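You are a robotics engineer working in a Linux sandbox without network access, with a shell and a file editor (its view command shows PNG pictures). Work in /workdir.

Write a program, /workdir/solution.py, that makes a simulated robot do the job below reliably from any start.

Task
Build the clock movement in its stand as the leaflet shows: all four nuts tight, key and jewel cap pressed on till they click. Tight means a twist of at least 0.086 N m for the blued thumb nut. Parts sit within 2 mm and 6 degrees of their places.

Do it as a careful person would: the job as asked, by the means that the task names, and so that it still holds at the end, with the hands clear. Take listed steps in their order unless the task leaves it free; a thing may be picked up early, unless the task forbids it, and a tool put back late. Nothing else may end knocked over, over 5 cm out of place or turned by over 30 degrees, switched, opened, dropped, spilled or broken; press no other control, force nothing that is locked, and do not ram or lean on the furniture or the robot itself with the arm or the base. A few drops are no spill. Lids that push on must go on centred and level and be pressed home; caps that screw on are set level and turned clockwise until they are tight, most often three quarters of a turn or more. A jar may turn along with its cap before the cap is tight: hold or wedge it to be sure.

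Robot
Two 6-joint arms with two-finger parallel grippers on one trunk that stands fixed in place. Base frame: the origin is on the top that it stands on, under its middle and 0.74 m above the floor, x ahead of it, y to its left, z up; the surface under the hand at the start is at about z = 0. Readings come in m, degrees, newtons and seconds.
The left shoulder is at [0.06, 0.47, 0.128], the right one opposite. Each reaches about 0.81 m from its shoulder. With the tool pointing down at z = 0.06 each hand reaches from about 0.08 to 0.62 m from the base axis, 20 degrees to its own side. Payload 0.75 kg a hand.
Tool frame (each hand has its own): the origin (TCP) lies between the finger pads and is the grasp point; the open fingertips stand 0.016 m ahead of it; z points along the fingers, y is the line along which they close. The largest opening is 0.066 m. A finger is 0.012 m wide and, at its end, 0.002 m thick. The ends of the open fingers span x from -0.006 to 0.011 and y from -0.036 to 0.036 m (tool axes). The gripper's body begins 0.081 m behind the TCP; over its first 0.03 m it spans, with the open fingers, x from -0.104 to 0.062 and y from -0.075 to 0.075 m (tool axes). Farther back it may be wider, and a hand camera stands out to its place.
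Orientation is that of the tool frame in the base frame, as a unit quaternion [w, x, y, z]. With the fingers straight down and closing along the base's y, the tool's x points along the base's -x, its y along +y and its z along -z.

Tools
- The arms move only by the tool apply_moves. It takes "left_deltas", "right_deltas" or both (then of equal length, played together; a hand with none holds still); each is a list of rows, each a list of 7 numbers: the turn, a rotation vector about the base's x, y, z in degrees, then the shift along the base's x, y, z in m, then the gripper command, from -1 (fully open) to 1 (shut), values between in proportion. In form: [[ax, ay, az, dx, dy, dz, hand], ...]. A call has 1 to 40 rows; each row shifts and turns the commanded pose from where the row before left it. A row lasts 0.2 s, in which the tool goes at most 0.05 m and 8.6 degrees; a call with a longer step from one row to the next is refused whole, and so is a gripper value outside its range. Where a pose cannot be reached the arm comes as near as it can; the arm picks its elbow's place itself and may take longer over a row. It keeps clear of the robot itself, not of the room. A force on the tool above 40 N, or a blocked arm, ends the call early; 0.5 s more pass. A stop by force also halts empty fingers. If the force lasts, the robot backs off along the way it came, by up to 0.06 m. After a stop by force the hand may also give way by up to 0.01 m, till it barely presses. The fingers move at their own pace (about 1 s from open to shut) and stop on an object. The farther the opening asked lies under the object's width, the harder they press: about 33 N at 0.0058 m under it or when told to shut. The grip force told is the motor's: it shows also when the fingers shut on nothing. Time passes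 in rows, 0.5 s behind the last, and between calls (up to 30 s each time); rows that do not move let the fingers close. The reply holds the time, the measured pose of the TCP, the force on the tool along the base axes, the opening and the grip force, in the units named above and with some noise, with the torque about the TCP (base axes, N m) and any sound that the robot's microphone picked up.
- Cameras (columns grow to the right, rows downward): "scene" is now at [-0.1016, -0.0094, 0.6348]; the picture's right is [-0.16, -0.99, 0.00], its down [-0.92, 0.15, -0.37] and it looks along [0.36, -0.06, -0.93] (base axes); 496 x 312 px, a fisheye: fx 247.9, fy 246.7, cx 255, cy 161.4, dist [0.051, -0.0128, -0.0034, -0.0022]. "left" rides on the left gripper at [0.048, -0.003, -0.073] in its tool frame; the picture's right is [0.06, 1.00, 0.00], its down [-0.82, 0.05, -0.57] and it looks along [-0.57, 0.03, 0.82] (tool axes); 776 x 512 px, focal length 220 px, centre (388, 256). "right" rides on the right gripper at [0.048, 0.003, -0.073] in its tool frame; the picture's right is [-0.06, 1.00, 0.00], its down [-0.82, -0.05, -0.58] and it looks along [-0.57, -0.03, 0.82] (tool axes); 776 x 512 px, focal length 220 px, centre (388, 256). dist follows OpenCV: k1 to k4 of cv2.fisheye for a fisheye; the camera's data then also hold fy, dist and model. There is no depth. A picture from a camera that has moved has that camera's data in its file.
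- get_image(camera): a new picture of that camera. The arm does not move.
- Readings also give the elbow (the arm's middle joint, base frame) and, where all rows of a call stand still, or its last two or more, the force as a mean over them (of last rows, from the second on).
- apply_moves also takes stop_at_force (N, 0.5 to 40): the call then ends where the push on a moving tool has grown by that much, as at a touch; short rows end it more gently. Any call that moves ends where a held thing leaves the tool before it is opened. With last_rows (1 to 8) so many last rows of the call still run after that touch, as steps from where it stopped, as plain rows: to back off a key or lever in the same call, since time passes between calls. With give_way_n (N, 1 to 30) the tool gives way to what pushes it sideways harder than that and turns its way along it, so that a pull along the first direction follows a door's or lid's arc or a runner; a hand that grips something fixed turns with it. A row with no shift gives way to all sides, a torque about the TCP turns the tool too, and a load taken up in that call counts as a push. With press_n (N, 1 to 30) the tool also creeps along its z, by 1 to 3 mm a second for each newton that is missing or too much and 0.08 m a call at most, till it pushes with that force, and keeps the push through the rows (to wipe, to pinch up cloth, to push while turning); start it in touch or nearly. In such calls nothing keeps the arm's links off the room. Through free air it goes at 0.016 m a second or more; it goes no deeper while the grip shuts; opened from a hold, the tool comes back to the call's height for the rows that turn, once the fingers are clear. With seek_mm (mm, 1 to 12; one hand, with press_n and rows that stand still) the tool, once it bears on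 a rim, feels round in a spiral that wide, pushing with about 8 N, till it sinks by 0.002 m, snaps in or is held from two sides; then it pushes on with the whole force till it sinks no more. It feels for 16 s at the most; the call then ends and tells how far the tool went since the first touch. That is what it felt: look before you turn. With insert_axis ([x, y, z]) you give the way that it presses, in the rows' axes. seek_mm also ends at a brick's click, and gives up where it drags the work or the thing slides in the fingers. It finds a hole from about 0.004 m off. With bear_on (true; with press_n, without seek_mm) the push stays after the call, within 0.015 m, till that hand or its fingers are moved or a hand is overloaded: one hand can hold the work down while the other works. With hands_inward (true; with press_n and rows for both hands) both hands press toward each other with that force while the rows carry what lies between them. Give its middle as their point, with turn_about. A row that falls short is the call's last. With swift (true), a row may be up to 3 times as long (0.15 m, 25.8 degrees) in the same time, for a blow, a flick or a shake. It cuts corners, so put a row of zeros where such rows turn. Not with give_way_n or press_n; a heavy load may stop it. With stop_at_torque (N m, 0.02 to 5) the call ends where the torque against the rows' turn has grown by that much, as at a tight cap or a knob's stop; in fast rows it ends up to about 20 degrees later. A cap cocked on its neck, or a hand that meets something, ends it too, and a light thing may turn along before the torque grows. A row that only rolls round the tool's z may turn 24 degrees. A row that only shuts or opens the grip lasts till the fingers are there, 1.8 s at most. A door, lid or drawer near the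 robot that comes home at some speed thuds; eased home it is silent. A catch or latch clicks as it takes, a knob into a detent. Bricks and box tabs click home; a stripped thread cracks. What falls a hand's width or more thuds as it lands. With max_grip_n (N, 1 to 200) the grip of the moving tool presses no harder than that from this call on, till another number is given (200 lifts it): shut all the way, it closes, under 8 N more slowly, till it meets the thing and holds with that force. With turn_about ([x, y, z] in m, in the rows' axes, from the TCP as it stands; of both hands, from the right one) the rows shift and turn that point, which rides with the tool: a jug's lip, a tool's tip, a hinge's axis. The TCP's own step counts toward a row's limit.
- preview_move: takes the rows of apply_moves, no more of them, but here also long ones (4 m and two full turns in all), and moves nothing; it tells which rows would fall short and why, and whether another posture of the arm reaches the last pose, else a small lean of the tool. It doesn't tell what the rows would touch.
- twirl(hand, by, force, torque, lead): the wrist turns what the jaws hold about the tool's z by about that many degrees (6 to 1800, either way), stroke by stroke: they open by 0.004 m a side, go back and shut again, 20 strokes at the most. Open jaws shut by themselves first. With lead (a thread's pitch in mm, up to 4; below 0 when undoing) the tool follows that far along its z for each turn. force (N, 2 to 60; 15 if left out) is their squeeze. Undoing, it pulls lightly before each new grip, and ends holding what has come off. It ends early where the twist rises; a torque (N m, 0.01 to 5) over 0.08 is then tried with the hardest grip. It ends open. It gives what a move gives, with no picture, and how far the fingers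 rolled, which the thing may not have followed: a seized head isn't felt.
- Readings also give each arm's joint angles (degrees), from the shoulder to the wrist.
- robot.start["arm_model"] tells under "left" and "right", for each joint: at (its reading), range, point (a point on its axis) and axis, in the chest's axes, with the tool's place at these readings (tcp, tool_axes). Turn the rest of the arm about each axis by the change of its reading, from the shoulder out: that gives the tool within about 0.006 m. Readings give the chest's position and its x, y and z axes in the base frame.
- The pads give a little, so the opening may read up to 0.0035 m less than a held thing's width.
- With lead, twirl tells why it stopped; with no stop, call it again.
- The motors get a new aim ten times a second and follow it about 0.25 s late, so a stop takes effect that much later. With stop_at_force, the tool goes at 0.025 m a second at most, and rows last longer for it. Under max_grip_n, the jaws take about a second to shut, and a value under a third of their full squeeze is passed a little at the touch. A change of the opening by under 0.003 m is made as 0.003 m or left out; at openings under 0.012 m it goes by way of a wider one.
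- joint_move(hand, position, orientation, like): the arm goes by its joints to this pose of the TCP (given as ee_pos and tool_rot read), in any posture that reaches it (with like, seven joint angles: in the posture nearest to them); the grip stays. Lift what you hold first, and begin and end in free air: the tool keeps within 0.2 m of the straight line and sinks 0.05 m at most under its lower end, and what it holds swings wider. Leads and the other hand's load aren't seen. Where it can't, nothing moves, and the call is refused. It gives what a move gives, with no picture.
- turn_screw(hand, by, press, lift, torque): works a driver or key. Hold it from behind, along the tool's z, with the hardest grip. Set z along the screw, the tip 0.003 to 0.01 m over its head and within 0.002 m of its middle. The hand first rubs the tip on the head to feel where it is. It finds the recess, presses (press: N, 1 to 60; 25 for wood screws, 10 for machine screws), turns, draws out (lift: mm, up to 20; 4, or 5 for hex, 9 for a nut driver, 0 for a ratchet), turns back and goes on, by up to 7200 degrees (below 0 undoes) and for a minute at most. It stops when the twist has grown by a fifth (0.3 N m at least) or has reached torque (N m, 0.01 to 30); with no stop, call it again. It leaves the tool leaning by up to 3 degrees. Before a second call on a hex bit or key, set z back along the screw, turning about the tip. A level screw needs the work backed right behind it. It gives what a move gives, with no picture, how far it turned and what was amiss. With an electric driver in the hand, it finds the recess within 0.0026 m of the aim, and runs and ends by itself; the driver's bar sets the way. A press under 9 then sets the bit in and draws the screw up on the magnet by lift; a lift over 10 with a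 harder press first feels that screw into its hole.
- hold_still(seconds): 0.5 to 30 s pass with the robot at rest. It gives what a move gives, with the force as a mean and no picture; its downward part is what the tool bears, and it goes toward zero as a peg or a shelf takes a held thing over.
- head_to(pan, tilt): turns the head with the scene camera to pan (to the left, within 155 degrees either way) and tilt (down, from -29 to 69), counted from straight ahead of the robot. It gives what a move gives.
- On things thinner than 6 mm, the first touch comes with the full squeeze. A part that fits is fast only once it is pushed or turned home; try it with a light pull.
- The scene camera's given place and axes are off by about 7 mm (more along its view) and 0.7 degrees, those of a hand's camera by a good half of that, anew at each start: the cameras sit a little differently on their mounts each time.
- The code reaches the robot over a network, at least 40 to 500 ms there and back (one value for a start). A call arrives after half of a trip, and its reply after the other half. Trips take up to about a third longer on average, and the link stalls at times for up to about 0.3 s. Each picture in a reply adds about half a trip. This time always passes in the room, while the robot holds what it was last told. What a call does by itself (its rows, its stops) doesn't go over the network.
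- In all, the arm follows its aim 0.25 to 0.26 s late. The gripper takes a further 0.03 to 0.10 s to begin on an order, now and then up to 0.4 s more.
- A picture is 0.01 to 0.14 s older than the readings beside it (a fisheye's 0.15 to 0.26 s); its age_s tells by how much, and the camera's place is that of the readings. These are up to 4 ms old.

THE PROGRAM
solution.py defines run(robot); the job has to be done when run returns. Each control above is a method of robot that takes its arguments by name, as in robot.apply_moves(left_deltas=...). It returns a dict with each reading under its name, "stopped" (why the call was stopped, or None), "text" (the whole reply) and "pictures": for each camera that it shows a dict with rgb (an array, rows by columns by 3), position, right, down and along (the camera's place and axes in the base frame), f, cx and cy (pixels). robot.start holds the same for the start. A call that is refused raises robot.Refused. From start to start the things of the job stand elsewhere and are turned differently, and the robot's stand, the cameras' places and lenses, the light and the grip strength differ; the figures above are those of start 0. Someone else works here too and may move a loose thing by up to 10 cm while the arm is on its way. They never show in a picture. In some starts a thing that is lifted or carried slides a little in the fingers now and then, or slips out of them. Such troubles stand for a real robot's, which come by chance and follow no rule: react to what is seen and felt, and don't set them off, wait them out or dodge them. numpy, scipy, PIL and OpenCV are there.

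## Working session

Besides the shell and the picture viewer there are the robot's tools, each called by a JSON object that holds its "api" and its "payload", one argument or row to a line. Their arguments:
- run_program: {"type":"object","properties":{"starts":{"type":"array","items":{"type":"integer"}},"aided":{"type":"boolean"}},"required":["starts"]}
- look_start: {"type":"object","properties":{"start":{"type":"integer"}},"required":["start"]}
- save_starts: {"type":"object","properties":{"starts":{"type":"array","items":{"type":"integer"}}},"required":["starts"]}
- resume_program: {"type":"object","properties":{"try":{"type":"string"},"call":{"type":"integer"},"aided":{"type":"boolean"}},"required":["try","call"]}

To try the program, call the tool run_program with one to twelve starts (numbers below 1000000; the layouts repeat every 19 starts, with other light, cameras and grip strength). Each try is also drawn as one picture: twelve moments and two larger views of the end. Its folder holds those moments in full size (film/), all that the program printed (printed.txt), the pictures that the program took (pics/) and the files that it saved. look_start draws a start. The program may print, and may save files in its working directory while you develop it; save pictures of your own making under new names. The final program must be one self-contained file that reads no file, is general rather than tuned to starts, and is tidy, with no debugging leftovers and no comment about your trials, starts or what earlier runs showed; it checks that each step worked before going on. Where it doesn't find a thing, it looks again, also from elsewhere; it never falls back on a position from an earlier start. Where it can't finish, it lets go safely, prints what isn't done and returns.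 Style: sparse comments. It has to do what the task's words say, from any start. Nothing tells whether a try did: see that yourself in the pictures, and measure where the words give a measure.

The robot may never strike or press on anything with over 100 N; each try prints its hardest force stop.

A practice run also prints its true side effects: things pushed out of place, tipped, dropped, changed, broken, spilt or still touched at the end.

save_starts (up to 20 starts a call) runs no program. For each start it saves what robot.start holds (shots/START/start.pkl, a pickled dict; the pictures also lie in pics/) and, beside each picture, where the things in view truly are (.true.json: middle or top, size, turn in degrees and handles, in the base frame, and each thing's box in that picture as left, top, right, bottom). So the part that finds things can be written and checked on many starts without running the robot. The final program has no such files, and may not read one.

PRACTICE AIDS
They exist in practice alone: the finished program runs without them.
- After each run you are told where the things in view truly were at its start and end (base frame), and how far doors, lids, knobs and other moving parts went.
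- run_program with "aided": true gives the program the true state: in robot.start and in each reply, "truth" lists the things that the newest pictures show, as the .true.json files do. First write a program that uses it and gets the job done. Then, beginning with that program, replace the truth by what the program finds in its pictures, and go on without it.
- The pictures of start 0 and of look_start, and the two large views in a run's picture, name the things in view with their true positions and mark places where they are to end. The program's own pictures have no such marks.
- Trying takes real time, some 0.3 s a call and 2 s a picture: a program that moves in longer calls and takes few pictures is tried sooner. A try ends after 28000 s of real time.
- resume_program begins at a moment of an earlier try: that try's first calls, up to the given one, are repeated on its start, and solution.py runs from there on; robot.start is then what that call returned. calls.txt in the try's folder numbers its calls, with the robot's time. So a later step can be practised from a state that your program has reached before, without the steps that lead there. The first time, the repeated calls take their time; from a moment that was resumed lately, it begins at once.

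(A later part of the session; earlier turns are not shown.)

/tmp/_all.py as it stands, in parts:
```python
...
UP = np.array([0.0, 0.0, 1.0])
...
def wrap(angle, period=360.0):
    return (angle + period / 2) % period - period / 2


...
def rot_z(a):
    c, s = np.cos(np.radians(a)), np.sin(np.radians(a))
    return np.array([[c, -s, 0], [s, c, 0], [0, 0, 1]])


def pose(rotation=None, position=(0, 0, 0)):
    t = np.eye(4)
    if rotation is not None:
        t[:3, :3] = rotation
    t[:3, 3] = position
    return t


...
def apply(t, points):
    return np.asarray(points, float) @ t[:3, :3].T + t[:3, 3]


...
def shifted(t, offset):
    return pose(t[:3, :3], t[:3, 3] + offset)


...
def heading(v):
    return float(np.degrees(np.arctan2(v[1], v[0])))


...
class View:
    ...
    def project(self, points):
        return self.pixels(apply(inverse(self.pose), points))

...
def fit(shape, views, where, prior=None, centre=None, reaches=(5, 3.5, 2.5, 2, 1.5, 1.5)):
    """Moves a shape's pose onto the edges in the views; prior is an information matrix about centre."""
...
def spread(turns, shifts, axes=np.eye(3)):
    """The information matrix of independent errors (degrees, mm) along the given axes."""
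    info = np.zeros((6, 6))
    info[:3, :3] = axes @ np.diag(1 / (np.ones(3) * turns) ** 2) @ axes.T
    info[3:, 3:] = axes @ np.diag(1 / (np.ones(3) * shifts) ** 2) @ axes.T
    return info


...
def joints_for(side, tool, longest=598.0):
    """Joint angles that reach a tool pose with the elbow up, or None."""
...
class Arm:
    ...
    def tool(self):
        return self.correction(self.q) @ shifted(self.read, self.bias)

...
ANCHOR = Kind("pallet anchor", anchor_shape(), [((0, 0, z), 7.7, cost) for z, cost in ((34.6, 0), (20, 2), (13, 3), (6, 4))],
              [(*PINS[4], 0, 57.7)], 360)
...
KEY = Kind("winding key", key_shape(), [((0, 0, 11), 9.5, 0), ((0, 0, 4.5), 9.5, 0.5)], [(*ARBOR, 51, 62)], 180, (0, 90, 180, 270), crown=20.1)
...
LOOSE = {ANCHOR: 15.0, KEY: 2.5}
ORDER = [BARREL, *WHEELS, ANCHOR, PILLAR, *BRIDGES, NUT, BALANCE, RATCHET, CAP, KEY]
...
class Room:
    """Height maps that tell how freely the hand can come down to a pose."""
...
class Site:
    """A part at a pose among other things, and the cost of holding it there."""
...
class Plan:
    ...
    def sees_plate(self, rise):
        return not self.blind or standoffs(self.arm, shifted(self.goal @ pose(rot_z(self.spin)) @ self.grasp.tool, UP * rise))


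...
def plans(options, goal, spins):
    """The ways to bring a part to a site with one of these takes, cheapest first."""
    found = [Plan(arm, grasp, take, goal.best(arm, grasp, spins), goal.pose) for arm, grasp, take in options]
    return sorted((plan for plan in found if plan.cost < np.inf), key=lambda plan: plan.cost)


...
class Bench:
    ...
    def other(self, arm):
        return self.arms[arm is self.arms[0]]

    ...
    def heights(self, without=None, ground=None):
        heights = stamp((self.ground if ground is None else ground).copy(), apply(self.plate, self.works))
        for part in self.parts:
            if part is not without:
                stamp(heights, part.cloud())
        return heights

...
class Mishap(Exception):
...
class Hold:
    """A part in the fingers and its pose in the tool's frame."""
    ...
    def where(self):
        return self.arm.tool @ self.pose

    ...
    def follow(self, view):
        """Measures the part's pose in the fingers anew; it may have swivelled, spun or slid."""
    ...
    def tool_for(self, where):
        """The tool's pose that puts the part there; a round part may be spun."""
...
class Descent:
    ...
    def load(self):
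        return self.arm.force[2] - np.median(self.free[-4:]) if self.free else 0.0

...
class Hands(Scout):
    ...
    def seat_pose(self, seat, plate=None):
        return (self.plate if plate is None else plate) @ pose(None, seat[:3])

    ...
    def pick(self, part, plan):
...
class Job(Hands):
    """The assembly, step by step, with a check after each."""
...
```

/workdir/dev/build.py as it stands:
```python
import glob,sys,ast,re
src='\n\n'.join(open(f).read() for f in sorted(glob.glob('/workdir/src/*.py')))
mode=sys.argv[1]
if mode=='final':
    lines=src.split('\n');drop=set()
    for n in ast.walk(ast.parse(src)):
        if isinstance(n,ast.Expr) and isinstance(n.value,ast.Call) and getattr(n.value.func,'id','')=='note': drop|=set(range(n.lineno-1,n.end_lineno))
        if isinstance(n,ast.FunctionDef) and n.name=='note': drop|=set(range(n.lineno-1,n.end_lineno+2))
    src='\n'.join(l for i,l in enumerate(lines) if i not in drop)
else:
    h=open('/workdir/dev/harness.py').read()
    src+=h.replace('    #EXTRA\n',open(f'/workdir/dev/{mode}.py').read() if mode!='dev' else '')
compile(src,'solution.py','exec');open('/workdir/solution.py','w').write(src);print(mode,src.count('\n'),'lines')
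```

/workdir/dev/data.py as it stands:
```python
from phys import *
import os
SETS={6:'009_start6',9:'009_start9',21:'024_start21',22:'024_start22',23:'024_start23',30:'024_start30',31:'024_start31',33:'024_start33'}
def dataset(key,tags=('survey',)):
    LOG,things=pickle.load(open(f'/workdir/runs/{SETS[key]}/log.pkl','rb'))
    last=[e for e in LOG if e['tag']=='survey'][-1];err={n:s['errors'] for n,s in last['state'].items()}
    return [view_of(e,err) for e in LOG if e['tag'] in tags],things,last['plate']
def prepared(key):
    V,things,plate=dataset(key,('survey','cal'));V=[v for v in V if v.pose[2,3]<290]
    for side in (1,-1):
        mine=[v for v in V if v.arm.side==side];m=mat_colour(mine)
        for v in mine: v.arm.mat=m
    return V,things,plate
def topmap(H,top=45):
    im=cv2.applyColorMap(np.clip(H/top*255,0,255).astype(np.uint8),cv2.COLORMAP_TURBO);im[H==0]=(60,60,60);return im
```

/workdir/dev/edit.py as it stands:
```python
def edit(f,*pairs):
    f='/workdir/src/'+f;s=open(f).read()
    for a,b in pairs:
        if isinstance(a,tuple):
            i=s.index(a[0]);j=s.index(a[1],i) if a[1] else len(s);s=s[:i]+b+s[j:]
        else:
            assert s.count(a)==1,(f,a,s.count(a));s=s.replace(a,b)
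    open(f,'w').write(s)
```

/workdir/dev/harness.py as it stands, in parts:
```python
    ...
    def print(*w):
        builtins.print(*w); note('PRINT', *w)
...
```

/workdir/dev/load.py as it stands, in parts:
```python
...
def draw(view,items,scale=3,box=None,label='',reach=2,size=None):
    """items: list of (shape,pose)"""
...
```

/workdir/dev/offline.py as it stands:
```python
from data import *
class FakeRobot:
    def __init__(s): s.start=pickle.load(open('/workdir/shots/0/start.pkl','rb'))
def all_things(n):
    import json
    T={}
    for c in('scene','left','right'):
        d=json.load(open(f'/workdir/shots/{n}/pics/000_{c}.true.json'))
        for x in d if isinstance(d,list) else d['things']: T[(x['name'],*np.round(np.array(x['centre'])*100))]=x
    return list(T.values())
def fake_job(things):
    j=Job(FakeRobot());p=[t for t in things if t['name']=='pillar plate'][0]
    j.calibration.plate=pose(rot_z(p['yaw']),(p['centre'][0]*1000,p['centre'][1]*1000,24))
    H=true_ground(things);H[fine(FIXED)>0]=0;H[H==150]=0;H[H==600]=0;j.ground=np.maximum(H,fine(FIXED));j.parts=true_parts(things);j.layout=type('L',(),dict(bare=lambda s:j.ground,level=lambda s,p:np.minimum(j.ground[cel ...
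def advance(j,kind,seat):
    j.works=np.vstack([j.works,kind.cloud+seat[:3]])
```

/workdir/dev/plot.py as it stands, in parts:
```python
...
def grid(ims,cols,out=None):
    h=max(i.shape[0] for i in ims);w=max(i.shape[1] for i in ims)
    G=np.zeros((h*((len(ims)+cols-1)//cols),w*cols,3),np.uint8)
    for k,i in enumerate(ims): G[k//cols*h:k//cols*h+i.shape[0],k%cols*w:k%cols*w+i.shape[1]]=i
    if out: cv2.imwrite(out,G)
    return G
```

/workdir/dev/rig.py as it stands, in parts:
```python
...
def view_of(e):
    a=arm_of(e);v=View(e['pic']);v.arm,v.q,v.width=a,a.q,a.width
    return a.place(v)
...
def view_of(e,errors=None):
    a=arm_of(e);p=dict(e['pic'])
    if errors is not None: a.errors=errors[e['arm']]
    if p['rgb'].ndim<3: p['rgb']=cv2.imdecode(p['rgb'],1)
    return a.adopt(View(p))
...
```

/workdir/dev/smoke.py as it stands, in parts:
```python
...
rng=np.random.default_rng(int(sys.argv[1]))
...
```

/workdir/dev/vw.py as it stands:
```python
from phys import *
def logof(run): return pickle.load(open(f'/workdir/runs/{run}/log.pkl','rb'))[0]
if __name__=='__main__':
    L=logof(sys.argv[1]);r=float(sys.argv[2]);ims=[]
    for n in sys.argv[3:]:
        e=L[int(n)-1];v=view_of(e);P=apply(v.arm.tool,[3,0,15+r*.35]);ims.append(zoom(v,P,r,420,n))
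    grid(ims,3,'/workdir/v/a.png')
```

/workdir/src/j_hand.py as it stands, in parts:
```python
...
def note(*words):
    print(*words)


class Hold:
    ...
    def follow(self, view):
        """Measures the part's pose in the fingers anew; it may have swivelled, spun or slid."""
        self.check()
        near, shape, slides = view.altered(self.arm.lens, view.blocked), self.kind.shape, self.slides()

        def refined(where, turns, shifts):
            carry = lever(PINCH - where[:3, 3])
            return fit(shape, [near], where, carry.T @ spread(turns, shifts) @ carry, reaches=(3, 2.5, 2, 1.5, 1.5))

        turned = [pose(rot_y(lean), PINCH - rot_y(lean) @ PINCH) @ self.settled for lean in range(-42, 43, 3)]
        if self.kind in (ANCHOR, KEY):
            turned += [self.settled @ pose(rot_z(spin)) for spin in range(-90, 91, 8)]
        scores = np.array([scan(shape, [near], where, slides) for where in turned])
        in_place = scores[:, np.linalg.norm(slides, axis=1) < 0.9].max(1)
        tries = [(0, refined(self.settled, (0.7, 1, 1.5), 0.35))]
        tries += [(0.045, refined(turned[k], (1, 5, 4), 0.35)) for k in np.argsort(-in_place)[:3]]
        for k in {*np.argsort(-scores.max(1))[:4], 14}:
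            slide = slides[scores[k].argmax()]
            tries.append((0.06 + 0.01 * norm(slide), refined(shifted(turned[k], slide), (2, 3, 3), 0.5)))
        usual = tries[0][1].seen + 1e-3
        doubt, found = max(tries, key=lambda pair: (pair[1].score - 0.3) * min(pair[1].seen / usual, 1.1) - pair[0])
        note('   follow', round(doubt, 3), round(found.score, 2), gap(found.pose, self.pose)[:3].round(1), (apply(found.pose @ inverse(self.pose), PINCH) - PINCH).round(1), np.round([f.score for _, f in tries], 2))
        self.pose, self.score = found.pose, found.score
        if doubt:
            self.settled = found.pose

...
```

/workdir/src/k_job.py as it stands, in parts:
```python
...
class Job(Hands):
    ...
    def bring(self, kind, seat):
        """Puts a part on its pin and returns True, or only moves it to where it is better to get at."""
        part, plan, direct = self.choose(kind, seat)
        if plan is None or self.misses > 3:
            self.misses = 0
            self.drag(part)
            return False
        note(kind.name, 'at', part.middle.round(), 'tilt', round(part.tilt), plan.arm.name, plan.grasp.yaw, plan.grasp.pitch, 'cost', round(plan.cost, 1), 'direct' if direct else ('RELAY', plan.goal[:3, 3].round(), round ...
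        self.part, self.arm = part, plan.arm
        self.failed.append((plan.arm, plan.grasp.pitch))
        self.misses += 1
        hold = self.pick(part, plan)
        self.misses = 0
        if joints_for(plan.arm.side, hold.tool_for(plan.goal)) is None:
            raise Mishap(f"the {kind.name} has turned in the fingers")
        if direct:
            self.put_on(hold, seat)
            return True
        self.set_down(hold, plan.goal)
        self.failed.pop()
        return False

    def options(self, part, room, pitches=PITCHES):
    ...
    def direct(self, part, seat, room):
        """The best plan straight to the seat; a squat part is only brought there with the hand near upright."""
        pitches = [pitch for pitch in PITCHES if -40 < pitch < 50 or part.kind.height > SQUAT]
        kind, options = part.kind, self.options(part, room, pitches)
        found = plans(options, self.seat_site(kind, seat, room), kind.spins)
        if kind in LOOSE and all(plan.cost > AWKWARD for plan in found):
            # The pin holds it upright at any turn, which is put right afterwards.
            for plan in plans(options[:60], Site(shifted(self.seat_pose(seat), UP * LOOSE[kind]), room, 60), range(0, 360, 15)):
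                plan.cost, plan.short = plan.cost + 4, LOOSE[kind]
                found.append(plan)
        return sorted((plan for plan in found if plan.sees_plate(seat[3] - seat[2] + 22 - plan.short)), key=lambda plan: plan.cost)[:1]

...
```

View /workdir/v/a.png

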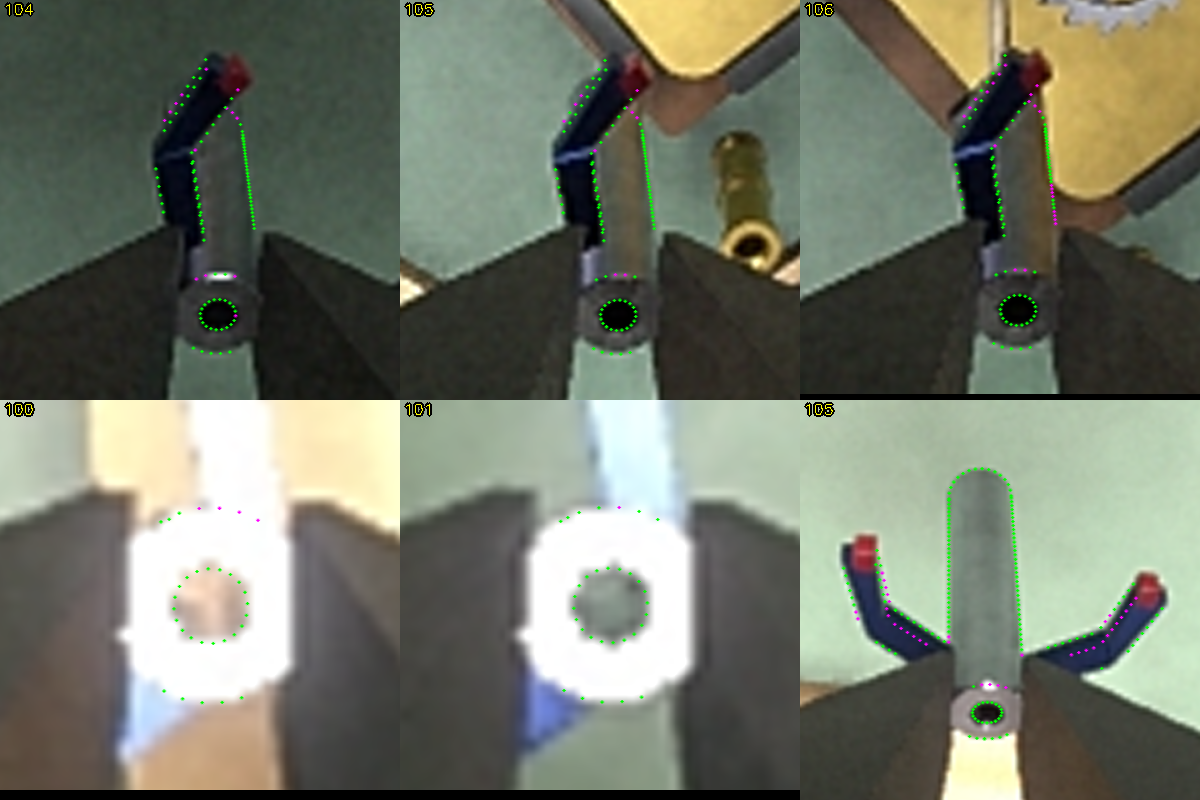

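```bash
cd /workdir/dev; python - <<'E'
from edit import edit
edit('k_job.py',('''        if joints_for(plan.arm.side, hold.tool_for(plan.goal)) is None:
            raise Mishap(f"the {kind.name} has turned in the fingers")
        if direct:
''','''        if any(joints_for(plan.arm.side, hold.tool_for(shifted(plan.goal, UP * rise)), 594) is None for rise in (0, 60)):
            anew = direct and self.seatings(kind, seat, [(plan.arm, hold.grasp, (0, 0))], Room(self.heights()))
            if not anew:
                raise Mishap(f"the {kind.name} has turned in the fingers")
            hold.plan = anew[0]
        if direct:
'''),
('''        kind, options = part.kind, self.options(part, room, pitches)
        found = plans(''','''        return self.seatings(part.kind, seat, self.options(part, room, pitches), room)

    def seatings(self, kind, seat, options, room):
        found = plans('''))
E
cat > /tmp/h1.py <<'E'
import sys;sys.path.insert(0,'/workdir/dev')
from vw import *
import load;load.note=lambda *w:None
import os
if not os.path.exists('/tmp/anch.pkl'):
    S=[]
    for f in sorted(glob.glob('/workdir/runs/03[2-7]*/log.pkl')):
        run=f.split('/')[-2];L=logof(run)
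        for n,e in enumerate(L):
            if e.get('kind') in ('pallet anchor','winding key') and 'after' in e and 'kind' not in L[n-1]:
                t=[t for t in e['truth'] or [] if t['name']==e['kind']]
                if t and t[0]['tilt']<15: S.append((run,n+1,e,t[0]))
    pickle.dump(S,open('/tmp/anch.pkl','wb'))
S=pickle.load(open('/tmp/anch.pkl','rb'));rng=np.random.default_rng(0);res=[];t0=time.time()
for run,n,e,t in S:
    v=view_of(e);k=[k for k in ORDER if k.name==e['kind']][0];row=[]
    for spin in (0,rng.uniform(10,40),-rng.uniform(10,40)):
        h=Hold.__new__(Hold);h.arm,h.kind=v.arm,k;h.pose=h.settled=e['before']@pose(rot_z(spin));h.check=lambda:None;h.follow(v)
        row.append(round(wrap(heading(h.where[:,0])-t['yaw'],k.period)))
    res.append(row)
    if np.abs(row).max()>7: print(run,n,k.name,row)
res=np.abs(res);print(len(res),(res>7).sum(0),round((time.time()-t0)/len(res)/3,2))
E
OMP_NUM_THREADS=1 python /tmp/h1.py
```

```text
032_start9 124 pallet anchor [1, 18, -10]
036_start13 438 pallet anchor [-96, -60, -108]
036_start13 443 pallet anchor [9, 22, -20]
036_start16 101 pallet anchor [-1, 4, -35]
037_start97 100 pallet anchor [90, 94, 0]
037_start97 105 pallet anchor [1, -176, 1]
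31 [3 5 4] 0.1
```

```bash
cd /workdir/dev; cp ../src/j_hand.py /tmp/j_before.py; python - <<'E'
from edit import edit
edit('j_hand.py',('''        if self.kind in (ANCHOR, KEY):
            turned += [self.settled @ pose(rot_z(spin)) for spin in range(-90, 91, 8)]
''',''),
('''        note('   follow',''','''        if self.kind in (ANCHOR, KEY):
            spun = [refined(found.pose @ pose(rot_z(spin)), (1, 2, 4), 0.35) for spin in range(-84, 85, 7)]
            best = max(spun, key=lambda other: (other.score - 0.35) * other.seen)
            if (best.score - 0.4) * best.seen > (found.score - 0.35) * found.seen:
                doubt, found = 1, best
        note('   follow','''))
E
OMP_NUM_THREADS=1 python /tmp/h1.py
```

```text
032_start17 102 pallet anchor [-2, -2, -26]
032_start9 124 pallet anchor [1, 15, -10]
034_start11 196 pallet anchor [-1, -2, 62]
036_start13 438 pallet anchor [-178, -61, 164]
036_start13 443 pallet anchor [7, 29, -106]
037_start97 105 pallet anchor [0, -178, 0]
31 [1 4 5] 0.24
```

```bash
cd /workdir/dev; cat > /tmp/h2.py <<'E'
import sys;sys.path.insert(0,'/workdir/dev')
from vw import *
S=pickle.load(open('/tmp/anch.pkl','rb'));ims=[]
for run,n,e,t in S:
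    if (run[-7:],n) in (('start17',102),('_start9',124),('start11',196),('start13',438),('start13',443),('start97',100)):
        v=view_of(e);w=v.arm.tool@e['before'];w=w@pose(rot_z(t['yaw']-heading(w[:,0])));F=fit(ANCHOR.shape,[v],w,spread(3,1))
        c=v.project(apply(w,[0,0,30]));ims.append(draw(v,[(ANCHOR.shape,F.pose)],box=(*(c-65),*(c+65)),size=400,label=f'{run} {n} {F.score:.2f} {F.seen:.2f}'))
grid(ims,3,'/workdir/v/a.png')
E
python /tmp/h2.py
```

```text
(no output)
```

View /workdir/v/a.png

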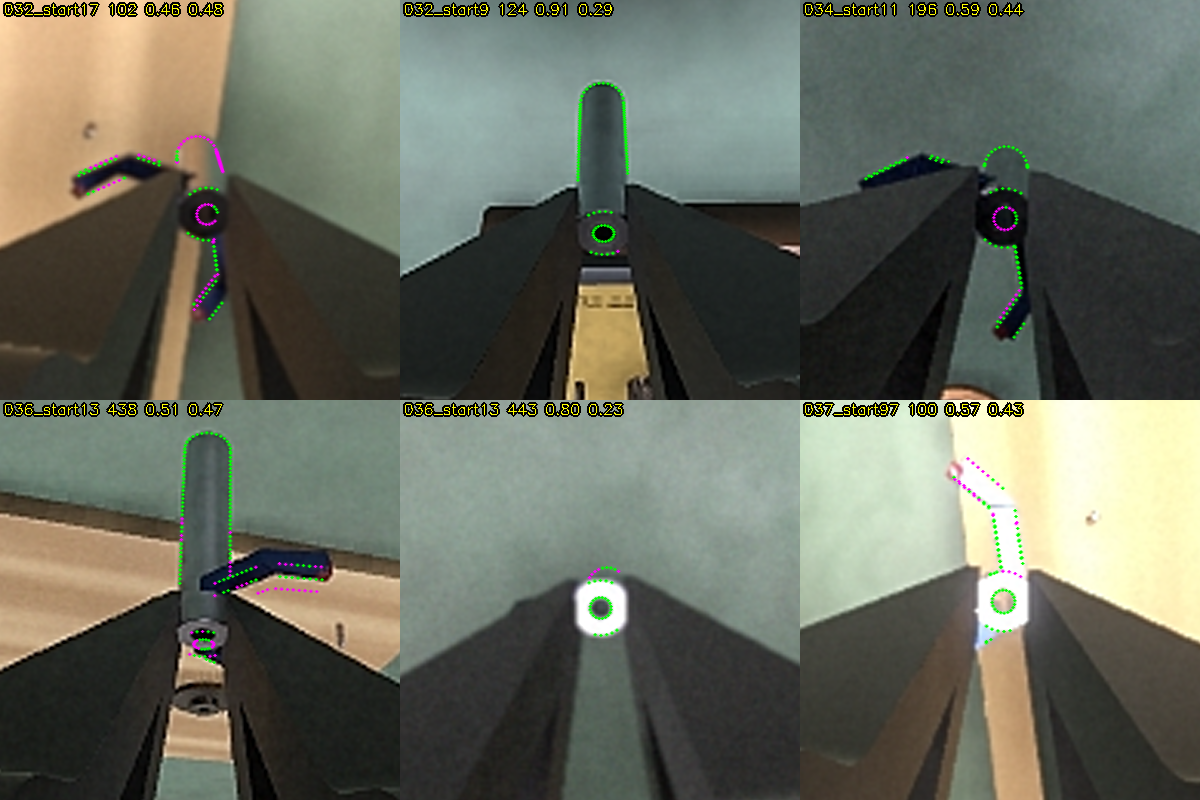

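```bash
cd /workdir/dev; cat > loose.py <<'E'
    import os
    key = int(os.getcwd().split('start')[-1])
    seatings = Job.seatings
    def seatings2(s, kind, seat, options, room):
        if key % 2 and kind in LOOSE:
            spins = [[60, 75, 90], [165, 180, 195], [255, 270, 285]][key // 2 % 3] if kind is ANCHOR else [45, 60, 225, 240]
            found = plans(options[:60], Site(shifted(s.seat_pose(seat), UP * LOOSE[kind]), room, 60), spins)
            for plan in found: plan.short = LOOSE[kind]
            found = sorted((plan for plan in found if plan.sees_plate(seat[3] - seat[2] + 22 - plan.short)), key=lambda plan: plan.cost)[:1]
            if found: return found
        return seatings(s, kind, seat, options, room)
    Job.seatings = seatings2
E
timeout 560 python smoke.py 1 2>&1 | tail -5; python build.py loose
```

```text
                                  ~~~~~~~~~~~~^^^^^^^^^^^^^^^^^^^^^^^^^^^^^^
  File "/tmp/_all.py", line 1178, in board_raised
    points = after.on_level(np.dstack(np.meshgrid(*map(np.arange, after.size))), BOARD_TOP)
             ^^^^^^^^^^^^^^
AttributeError: 'V' object has no attribute 'on_level'
loose 2586 lines
```

```bash
cd /workdir; cat dev/smoke.py; wc -l src/*.py; cat dev/loose.py
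```

```text
"""kinematic smoke test of the control code with perception stubbed"""
from offline import *
from data import SETS
import load,traceback
rng=np.random.default_rng(int(sys.argv[1]))
class Kin(FakeRobot):
    Refused=KeyError
    def __init__(s):
        super().__init__();s.r={k:v for k,v in s.start.items() if k!='pictures'};s.n=0
    def apply_moves(s,**k):
        s.n+=1
        for name,side in (('right',1),('left',-1)):
            rows=k.get(name+'_deltas')
            if not rows: continue
            assert len(rows)<=40
            w,x,y,z=s.r[name+'_tool_rot'];T=pose(Rotation.from_quat([x,y,z,w]).as_matrix(),np.array(s.r[name+'_ee_pos'])*1000)
            for r in rows:
                assert np.isfinite(r).all() and norm(r[3:6])<=.05 and norm(r[:3])<=24,r
                T=nudged(T,np.r_[r[:3],np.array(r[3:6])*1000])
            x,y,z,w=Rotation.from_matrix(T[:3,:3]).as_quat();q=joints_for(side,T,620)
            s.r.update({name+'_tool_rot':[w,x,y,z],name+'_ee_pos':T[:3,3]/1000,name+'_width':max((1-r[6])*.033,.045*(rng.random()>.03)*(r[6]==1)),name+'_torque':[0,0,.3*(rng.random()>.5)]})
            if q is not None: s.r[name+'_joint angles']=np.insert(q,2,0)
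        s.r['heard']='click'*(rng.random()<.1)
        return s.r
import offline;offline.FakeRobot=Kin
n=list(SETS)[rng.integers(len(SETS))];j=fake_job(dataset(n)[1]);j.layout.tall=0*FIXED
V=type('V',(),dict(without=lambda s,p:s))()
Job.look=lambda s,a:V;Job.sight=lambda *a:None;Job.learn_from=lambda s,v:s.plate;Hold.follow=lambda s,v:s.check();Job.calibrate=lambda s:[];Job.find_all=lambda s,*a,**k:None
Calibration.commit=lambda *a:None
def search(s,wanted,near):
    s.look_at([(near,0)],185);k=wanted[0];ways=resting_ways(k);spot=np.array([rng.uniform(150,350),rng.choice([-1,1])*rng.uniform(170,300),0])
    s.parts.append(Part(k,laid(k,rot_z(rng.uniform(0,360))@ways[rng.integers(len(ways))],spot,s.ground[cells(spot)])))
Job.search=search
Job.inspect=lambda s,arm,kind,seat,highest=17:None if rng.random()<.15 else (rng.choice([0,0,.5,3.]),np.float64(rng.choice([0,0,1,5,70.])*bool(kind.period)))
load.note=lambda *a:None
for f in (Job.bring,Hands.thread): f.__globals__['note']=lambda *a:None
for kind,seat in list(j.todo):
    if not any(p.kind is kind for p in j.parts): search(j,[kind],np.array([200,200,0.]))
    try: j.install(kind,seat)
    except Unfinished as e: print('UNFINISHED',e);j.withdraw();j.hold=None
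    advance(j,kind,seat)
j.withdraw();print('done',j.robot.n,j.flaws)
   104 src/a_geom.py
   297 src/b_vision.py
   190 src/c_arm.py
   166 src/d_shapes.py
   129 src/e_calib.py
   197 src/f_plan.py
   187 src/g_map.py
   209 src/g_recog.py
   184 src/h_bench.py
    86 src/i_scout.py
   436 src/j_hand.py
   323 src/k_job.py
  2508 total
    import os
    key = int(os.getcwd().split('start')[-1])
    seatings = Job.seatings
    def seatings2(s, kind, seat, options, room):
        if key % 2 and kind in LOOSE:
            spins = [[60, 75, 90], [165, 180, 195], [255, 270, 285]][key // 2 % 3] if kind is ANCHOR else [45, 60, 225, 240]
            found = plans(options[:60], Site(shifted(s.seat_pose(seat), UP * LOOSE[kind]), room, 60), spins)
            for plan in found: plan.short = LOOSE[kind]
            found = sorted((plan for plan in found if plan.sees_plate(seat[3] - seat[2] + 22 - plan.short)), key=lambda plan: plan.cost)[:1]
            if found: return found
        return seatings(s, kind, seat, options, room)
    Job.seatings = seatings2
```

```bash
cd /workdir/dev; python - <<'E'
s=open('smoke.py').read()
s=s.replace("load.note=lambda *a:None\n","load.note=lambda *a:None\nHands.pick.__globals__['board_raised']=lambda *a,**k:rng.random()<.1\n")
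open('smoke.py','w').write(s)
E
timeout 560 python -u smoke.py 1 2>&1 | tail -8
```

```text
    layout = Layout([*views, *self.look_at(self.bench_sights(turn_no), 195)], self.plate)
  File "/tmp/_all.py", line 1193, in __init__
    self.prepare(view)
    ~~~~~~~~~~~~^^^^^^
  File "/tmp/_all.py", line 1208, in prepare
    view.materials = materials(view, view.arm.mat)
                                     ^^^^^^^^
AttributeError: 'V' object has no attribute 'arm'
```

```bash
cd /workdir; cat src/j_hand.py
```

```text
NUT_PITCH = 0.7
PINCH = TIP - [0, 0, 2.5]
PALLETS = np.array([-12.0, 0.0, 29.8])
PECKS = [(0, 0), (0, 0), (0.9, 0), (-0.9, 0), (0, 0.9), (0, -0.9), (1.6, 0), (-1.6, 0)]


def note(*words):
    print(*words)


class Hold:
    """A part in the fingers and its pose in the tool's frame."""

    def __init__(self, plan, part, view):
        self.plan, self.arm, self.part, self.kind, self.first_view = plan, plan.arm, part, part.kind, view
        held = inverse(self.arm.tool) @ part.pose
        # Shutting fingers square the part and bring it to their middle.
        axes = swing(held[:3, :3] @ plan.grasp.tool[:3, 1], (0, 1, 0)) @ held[:3, :3]
        self.pose = self.settled = pose(axes, apply(held, plan.grasp.point) * [1, 0, 1] - axes @ plan.grasp.point)
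        self.score = 1.0

    @property
    def where(self):
        return self.arm.tool @ self.pose

    @property
    def firm(self):
        return self.arm.width > self.plan.grasp.width - 4.5

    @property
    def grasp(self):
        """The grasp as it has turned out."""
        actual = copy.copy(self.plan.grasp)
        actual.tool = inverse(self.pose)
        return actual

    def check(self):
        if not self.firm:
            self.part.pose = self.where
            raise Mishap(f"the {self.kind.name} is not in the fingers")

    def slides(self):
        """The likeliest slides for each shift across the line of sight, along which the camera tells little."""
        across, down = np.cross((0, 1, 0), unit(PINCH - self.arm.lens[:3, 3])), self.arm.tool[2, :3] * [-1, 0, -1]
        way = across + 2.5 * down * (down @ across)
        return np.array([way * shift / (way @ across) + (0, y, 0) for shift in np.arange(-12, 13) * 0.4 for y in (-0.6, 0, 0.6)])

    def follow(self, view):
        """Measures the part's pose in the fingers anew; it may have swivelled, spun or slid."""
        self.check()
        near, shape, slides = view.altered(self.arm.lens, view.blocked), self.kind.shape, self.slides()

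        def refined(where, turns, shifts):
            carry = lever(PINCH - where[:3, 3])
            return fit(shape, [near], where, carry.T @ spread(turns, shifts) @ carry, reaches=(3, 2.5, 2, 1.5, 1.5))

        turned = [pose(rot_y(lean), PINCH - rot_y(lean) @ PINCH) @ self.settled for lean in range(-42, 43, 3)]
        scores = np.array([scan(shape, [near], where, slides) for where in turned])
        in_place = scores[:, np.linalg.norm(slides, axis=1) < 0.9].max(1)
        tries = [(0, refined(self.settled, (0.7, 1, 1.5), 0.35))]
        tries += [(0.045, refined(turned[k], (1, 5, 4), 0.35)) for k in np.argsort(-in_place)[:3]]
        for k in {*np.argsort(-scores.max(1))[:4], 14}:
            slide = slides[scores[k].argmax()]
            tries.append((0.06 + 0.01 * norm(slide), refined(shifted(turned[k], slide), (2, 3, 3), 0.5)))
        usual = tries[0][1].seen + 1e-3
        doubt, found = max(tries, key=lambda pair: (pair[1].score - 0.3) * min(pair[1].seen / usual, 1.1) - pair[0])
        if self.kind in (ANCHOR, KEY):
            spun = [refined(found.pose @ pose(rot_z(spin)), (1, 2, 4), 0.35) for spin in range(-84, 85, 7)]
            best = max(spun, key=lambda other: (other.score - 0.35) * other.seen)
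            if (best.score - 0.4) * best.seen > (found.score - 0.35) * found.seen:
                doubt, found = 1, best
        note('   follow', round(doubt, 3), round(found.score, 2), gap(found.pose, self.pose)[:3].round(1), (apply(found.pose @ inverse(self.pose), PINCH) - PINCH).round(1), np.round([f.score for _, f in tries], 2))
        self.pose, self.score = found.pose, found.score
        if doubt:
            self.settled = found.pose

    def tool_for(self, where):
        """The tool's pose that puts the part there; a round part may be spun."""
        planned = where @ pose(rot_z(self.plan.spin))
        if self.kind.period:
            return planned @ inverse(self.pose)
        axes = (planned @ self.plan.grasp.tool @ self.pose)[:3, :3]
        return pose(swing(axes[:, 2], where[:3, 2]) @ axes, where[:3, 3]) @ inverse(self.pose)


class Descent:
    """Lowers a hand in small steps and tells from the motors' effort when it bears on something."""

    def __init__(self, arm):
        self.arm, self.free = arm, []

    @property
    def load(self):
        return self.arm.force[2] - np.median(self.free[-4:]) if self.free else 0.0

    def step(self, miss, down, gain=0.55, clear=False):
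        step, before = np.r_[miss[:5] * gain, -down], self.arm.read[2, 3]
        n = int(max(abs(down) / 2, norm(step[3:]) / 8, norm(step[:3]) / 4)) + 1
        self.arm.rows([step / n] * n + [STILL])
        if clear and before - self.arm.read[2, 3] > 0.7:
            self.free.append(self.arm.force[2])

    def reach(self, target, aside=0.8, above=0.6, tries=12):
        """Comes down on a pose from a little above it."""
        for attempt in range(tries):
            miss, play = gap(target, self.arm.tool), max(1, attempt / 6)
            height, centred = -miss[5], norm(miss[3:5]) < aside * play and norm(miss[:3]) < 1.2 * play
            if centred and height < above or self.load > 8:
                break
            down = 0 if height < above or height < 4 and norm(miss[3:5]) > 2 else min(0.6 * height + 0.4, 6)
            self.step(miss, down, clear=height > 3)
        return gap(target, self.arm.tool)

    def ease(self):
        if self.load > 3:
            self.step(STILL, -min(self.load, 10))


class Hands(Scout):
    """Taking parts, putting them on their pins, tightening and pressing."""

    hold, arm, catches = None, None, 0

    def seat_pose(self, seat, plate=None):
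        return (self.plate if plate is None else plate) @ pose(None, seat[:3])

    def sight(self, part, views, reach):
        """Finds a loose part again near where it was."""
        shape, offsets = part.kind.shape, lattice(reach, 0.8)
        start = shifted(part.pose, offsets[scan(shape, views, part.pose, offsets).argmax()])
        prior = spread((0.3, 0.3, 4), (10, 10, 1)) if part.tilt < 3 else spread(3, (10, 10, 2))
        found = fit(shape, views, start, prior)
        note('   sight', round(found.score, 2), gap(found.pose, part.pose).round(1))
        if min(found.score, fit(shape, views[-1:], found.pose, prior, reaches=(1.5,)).score + 0.1) < min(0.42, part.merit - 0.08):
            raise Mishap(f"the {part.kind.name} is not where it was")
        part.pose = found.pose
        flipped = overturned(part, views) if len(views) > 1 and not part.turned else None
        if flipped is not None:
            part.pose, part.turned = flipped, True
            raise Surprise(f"the {part.kind.name} lies the other way up")

    def take_hold(self, part, plan, seat=None):
        """Closes the fingers on a loose part, or on one that is on this seat's pin."""
        arm, grasp = plan.arm, plan.grasp
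        part.pose = part.squared()
        clear = max(part.cloud()[:, 2].max(), PLATE_TOP + seat[3] if seat else 0) - apply(part.pose, grasp.point)[2]
        self.park(self.other(arm))
        arm.grip, views = -1.0, []
        if not self.travel(arm, shifted(part.pose @ grasp.tool, UP * (clear + 40))):
            raise Mishap(f"the {part.kind.name} was not reached")
        for reach in (14, 2):
            views.append(self.look(arm))
            if seat:
                part.pose = self.locate_plate(views[-1]) @ inverse(self.plate) @ plan.source
            else:
                self.sight(part, views, reach)
            if reach > 2:
                arm.line(shifted(part.pose @ grasp.tool, UP * (clear + 10)), speed=8)
        target = part.pose @ grasp.tool
        arm.set_opening(plan.opening)
        descent = Descent(arm)
        descent.reach(shifted(target, UP * (clear + 2)), 1.5, 3)
        miss = descent.reach(target)
        for _ in range(2):
            if miss[5] > (1 if grasp.point[2] > 34 else 2.7):
                arm.lift(8)
                miss = descent.reach(target, tries=20)
        note('   reach', miss.round(1), round(descent.load, 1))
        descent.ease()
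        if norm(miss[3:5]) > 3 or miss[5] < (-3 if part.tilt < 30 else -4.5):
            raise Mishap(f"the fingers did not get down beside the {part.kind.name}")
        arm.set_opening(0)
        self.hold = Hold(plan, part, views[-1])
        self.hold.check()
        return self.hold

    def pick(self, part, plan):
        hold, arm = self.take_hold(part, plan), plan.arm
        self.parts.remove(part)
        start, on_board = arm.tool, self.layout.level(part.middle) > 0
        arm.lift(26 if on_board else 50)
        view, swept = self.look(arm), np.vstack([part.cloud(), apply(hold.where, part.kind.cloud)])
        if on_board and hold.firm and board_raised(hold.first_view, view, swept):
            self.unhook(hold, start)
            raise Surprise(f"the {part.kind.name} was caught on a peg")
        hold.follow(view)
        return hold

    def unhook(self, hold, start):
        """Puts back a part that has taken its board along, and maps the bench anew."""
        Descent(hold.arm).reach(start, 1.5, 1.0)
        if self.catches:
            self.pry(hold, (-1) ** self.catches)
        self.catches += 1
        self.let_go(hold)
        self.survey([hold.kind, *(part.kind for part in self.parts)], self.catches, (), FAIR)
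        # The peg may have been under a finger, so the next grip goes elsewhere.
        for side in (1, -1):
            stamp(self.ground, lattice(2, 1) + apply(start, TIP + [0, side * (hold.plan.grasp.width / 2 + 4), 0]) + UP * 7)

    def pry(self, hold, side):
        """Levers a part off a peg by rolling the hand over one fingertip, which holds the board down."""
        arm = hold.arm
        pivot, hinge = TIP + [0, side * arm.width / 2, 0], 2 * side * unit(np.cross(UP, arm.tool[:3, 1]))
        for _ in range(10):
            shift = np.radians(np.cross(hinge, arm.tool[:3, :3] @ -pivot)) + UP * np.clip((arm.force[2] - 14) / 6, -1, 2)
            if not arm.rows([np.r_[hinge, shift], STILL]) or not hold.firm:
                break

    def set_down(self, hold, where):
        arm = hold.arm
        self.hover(hold, hold.tool_for(shifted(where, UP * 45)))
        hold.follow(self.look(arm))
        descent = Descent(arm)
        for height in (20, 4):
            descent.reach(hold.tool_for(shifted(where, UP * height)), 1.5, 1.5)
        self.lower(hold, shifted(where, UP * -4), descent, 3)
        self.let_go(hold)
        if hold.part.tilt < 8:
            self.parts.append(hold.part)
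        else:
            self.search([hold.kind], hold.part.middle)

    def locate_plate(self, view):
        plate = self.learn_from(view)
        if plate is None:
            raise Mishap("the plate was not seen")
        return plate

    def aim(self, hold):
        """Measures the held part and, if it shows, the plate in one picture."""
        view = self.look(hold.arm)
        hold.follow(view)
        return self.learn_from(view.without(apply(hold.where, hold.kind.cloud)))

    def hover(self, hold, tool):
        hang = apply(tool, TIP)[2] - apply(tool @ hold.pose, hold.kind.cloud)[:, 2].min()
        if not self.travel(hold.arm, tool, CARRY, 26 + max(hang, 0), 28):
            hold.check()
            raise Mishap("the way was not free")

    def thread(self, hold, seat):
        """Pecks at the pin's top until the part has gone over it; returns the seat as it is seen from here."""
        arm, rise, plate = hold.arm, seat[3] - seat[2], None
        over = hold.tool_for(shifted(self.seat_pose(seat), UP * (rise + 22)))
        self.calibration.commit(0.7)
        if hold.plan.blind:
            for tool in standoffs(arm, over):
                if plate is None:
                    self.hover(hold, tool)
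                    plate = self.aim(hold)
            if plate is None:
                raise Mishap("the plate was not seen")
            arm.go(shifted(over, UP * 15), over, speed=12)
        else:
            self.hover(hold, over)
        for offset in PECKS:
            descent = Descent(arm)
            for height in (8, 3):
                seen = self.aim(hold)
                plate = plate if seen is None or hold.plan.blind else seen
                if plate is None:
                    raise Mishap("the plate was not seen")
                goal = shifted(self.seat_pose(seat, plate), rot_z(heading(arm.tool[:3, 0])) @ [*offset, 0])
                miss = descent.reach(hold.tool_for(goal @ pose(None, UP * (rise + height))), 1.0, 1.5)
            if norm(miss[3:5]) > 5 or hold.score < 0.25:
                raise Mishap(f"the {hold.kind.name} cannot be aimed at its pin")
            for play in np.linspace(0.8, 1.6, 24):
                hold.check()
                depth = rise - (inverse(goal) @ hold.where)[2, 3]
                miss = gap(hold.tool_for(goal @ pose(None, UP * (rise - depth))), arm.tool)
                note('   peck', round(depth, 1), miss.round(1), round(descent.load, 1))
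                if depth > hold.kind.entry:
                    return goal, descent
                if descent.load > 7:
                    break
                descent.step(miss, 1.6 * (norm(miss[3:5]) < play or depth > 0.5), 0.5, depth < -2)
            arm.lift(depth + 12, 15)
        raise Mishap(f"the {hold.kind.name} did not go on its pin")

    def lower(self, hold, goal, descent, stride=7):
        """Lowers the part till it bears; returns how far it still stands above its seat."""
        heights = [np.inf, (inverse(goal) @ hold.where)[2, 3]]
        for _ in range(20):
            note('   lower', (inverse(goal) @ hold.where)[:3, 3].round(1), round(descent.load, 1), hold.arm.force)
            if descent.load > (7 if heights[-2] - heights[-1] < 0.8 else 15) or heights[-1] < 0.3:
                break
            descent.step(STILL, np.clip(heights[-1], 2, stride))
            heights.append((inverse(goal) @ hold.where)[2, 3])
        descent.ease()
        return heights[-1]

    def put_on(self, hold, seat):
        for _ in range(3):
            goal, descent = self.thread(hold, seat)
            # The key must not snap on before its turn has been checked.
            short = LOOSE[KEY] if hold.kind is KEY else hold.plan.short
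            height = self.lower(hold, shifted(goal, UP * short), descent)
            depth = seat[3] - seat[2] - short - height
            hold.check()
            if height < 6.5 or hold.kind is ANCHOR and depth > 9:
                return self.let_go(hold)
            hold.arm.lift(depth + 15, 10)
        raise Mishap(f"the {hold.kind.name} does not go down its pin")

    def let_go(self, hold):
        arm = hold.arm
        hold.part.pose, self.hold = hold.where, None
        arm.set_opening(hold.plan.release)
        back = shifted(arm.tool, UP * 10 - 18 * arm.tool[:3, 2])
        arm.go(shifted(arm.tool, UP * 10), back, arm.raised(back, back[2, 3] + 22), speed=7, within=15)
        arm.set_opening(66)

    def inspect(self, arm, kind, seat, highest=17):
        """The part on its pin as (height above its seat, turn) from where the hand is, or None if it is not seen there."""
        view, others = self.look(arm), assembly(step for step in self.done if step != (kind, seat))
        goal, fits = self.seat_pose(seat, self.locate_plate(view)), []
        for height in np.arange(0, min(seat[3] - seat[2], highest), 2.0):
            shape = kind.shape.joined(others, -np.array(seat[:3]) - UP * height)
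            spins = range(0, kind.period, 6) if kind in (ANCHOR, KEY) else [0]
            starts = [goal @ pose(rot_z(spin), UP * height) for spin in spins]
            for start in sorted(starts, key=lambda where: -scan(shape, [view], where, np.zeros((1, 3)))[0])[:2]:
                fits.append(fit(shape, [view], start, spread((1, 1, 6), (0.3, 0.3, 1.5)), reaches=(2.5, 2, 1.5, 1.5)))
        scores = [found.score * min(1, found.seen / 0.25) for found in fits]
        found = fits[np.argmax(scores)]
        miss = gap(inverse(goal) @ found.pose, np.eye(4))
        note('   inspect', round(found.score, 2), round(found.seen, 2), miss.round(1), np.round(sorted(f.score for f in fits)[::-1][:12:2], 2))
        if max(scores) < 0.34 or miss[5] < -2 and kind is not NUT:
            return None
        return miss[5], wrap(miss[2], kind.period) if kind.period else 0.0

    def approach(self, seat, point, headings):
        """Brings the best placed hand upright over a point of a seat; returns the arm, its axes and the seat as it sees it."""
        tools = [self.seat_pose(seat) @ pose(hand_axes(yaw), point) for yaw in headings]
        options = [(strain(arm, tool), arm, tool) for arm in self.arms for tool in tools]
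        _, arm, tool = min((option for option in options if option[0] is not None), key=lambda option: option[0], default=[None] * 3)
        if arm is None:
            raise Unfinished("the movement is out of reach")
        self.park(self.other(arm))
        arm.grip, self.arm = -1.0, arm
        self.travel(arm, arm.raised(tool, tool[2, 3] + 35))
        self.calibration.commit(0.7)
        return arm, tool[:3, :3], self.seat_pose(seat, self.locate_plate(self.look(arm)))

    def square_anchor(self):
        """Shuts the fingers gently on the pallets until the anchor lies in the line of the wheels; returns its turn."""
        seat, aside, askew = ANCHOR.seats[0], 0.0, 0.0
        for attempt in range(5):
            arm, axes, goal = self.approach(seat, PALLETS + UP * 20, (0, 180))
            _, askew = self.inspect(arm, ANCHOR, seat, 1) or (0, askew)
            if abs(askew) < 2.5 + 0.4 * attempt or attempt == 4:
                return askew
            aside -= 0.7 * np.radians(askew) * PALLETS[0] * (attempt > 0)
            tool = pose(axes, apply(goal, PALLETS + (0, np.clip(aside, -2, 2), 0)) - axes @ TIP)
            arm.set_opening(44)
            descent = Descent(arm)
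            descent.reach(shifted(tool, UP * 14), 1.5, 3)
            miss = descent.reach(tool, 0.4, tries=20)
            arm.set_opening(29.5)
            note('   square', round(askew, 1), round(aside, 2), miss.round(1), gap(tool, arm.tool).round(1), arm.width)
            arm.set_opening(44)
            arm.lift(40)

    def tighten(self, seat, height):
        """Runs a nut down stroke by stroke; True once the twist has risen."""
        arm, axes, goal = self.approach(seat, UP * (height + 21), range(0, 360, 10))
        arm.set_opening(30)
        descent = Descent(arm)
        descent.reach(pose(axes, apply(goal, UP * (height + 37))), 1.5, 3)
        arm.true_axis(np.array([140, 0, -140]) * arm.side)
        upright = pose(swing(arm.tool[:3, 2], -goal[:3, 2]) @ arm.tool[:3, :3], apply(goal, UP * (height + 23)))
        descent.reach(upright)
        twists = [0.0]
        for _ in range(16):
            point = apply(goal, UP * (max(height, 0) + 21))
            turned = self.stroke(arm, point, 70 if height > 1.6 else 20)
            height -= turned / 360 * NUT_PITCH
            twists.append(self.twist(arm, point) if turned < 280 else 0.0)
            done = twists[-1] > 0.17 or min(twists[-2:]) > 0.125
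            if done or height < -2.5:
                break
        arm.centre(point, 1.5, 3)
        arm.lift(45)
        arm.set_opening(66)
        return done

    def stroke(self, arm, point, step):
        """Turns a nut clockwise until the wrist's range ends or the nut holds back, and rolls back open."""
        arm.centre(point)
        arm.centre(point, 1.5, 2.5)
        arm.set_opening(0)
        turned, width = 0, arm.width
        while turned < 280:
            before = arm.tool[:3, 3]
            free = arm.roll(step, stop_at_torque=0.12)
            walked = norm((arm.tool[:3, 3] - before)[:2])
            if not free or arm.torque[2] > 0.13 or arm.width < width - 1.2 or walked > 1.6 + step / 70:
                break
            turned += step
        note('   stroke', turned, (arm.tool[:3, 3] - point).round(1), arm.width, arm.torque[2], arm.stopped)
        arm.set_opening(30)
        arm.centre(point, 1.5, 3)
        arm.roll(-140 - arm.side * arm.q[5])
        return turned

    def twist(self, arm, point):
        """Turns on slowly with the hardest grip and tells how hard the nut resists, in N m."""
        arm.centre(point, 0.5)
        arm.set_opening(0)
        twists, width = [0.0], arm.width
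        for _ in range(14):
            arm.rows([np.r_[arm.axis * 3, 0, 0, 0]] + [STILL] * 3)
            twists.append(arm.torque[2])
            if np.mean(twists[-2:]) > 0.18 or arm.width < width - 1.4:
                break
        note('   twists', np.array(twists), arm.width, width)
        arm.set_opening(30)
        return max(np.convolve(twists, [0.5, 0.5]))

    def press(self, kind, seat, height):
        """Presses a part with the shut fingertips until it clicks."""
        crown = UP * (height + kind.crown)
        arm, axes, goal = self.approach(seat, crown + UP * TIP[2], (90, 270) if kind.period else kind.headings)
        arm.set_opening(0)
        tool = pose(axes, apply(goal, crown) - axes @ TIP)
        descent = Descent(arm)
        descent.reach(shifted(tool, UP * 14), 1.5, 3)
        descent.reach(shifted(tool, UP * 1), 0.6)
        for _ in range(16):
            descent.step(gap(tool, arm.tool), 4, 0.3)
            heard = self.clicked
            note('   press', gap(arm.tool, tool).round(1), round(descent.load, 1), arm.force, heard, arm.stopped)
            if heard or arm.stopped or arm.force[2] > 32:
                break
        arm.lift(45)
        arm.set_opening(66)
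```

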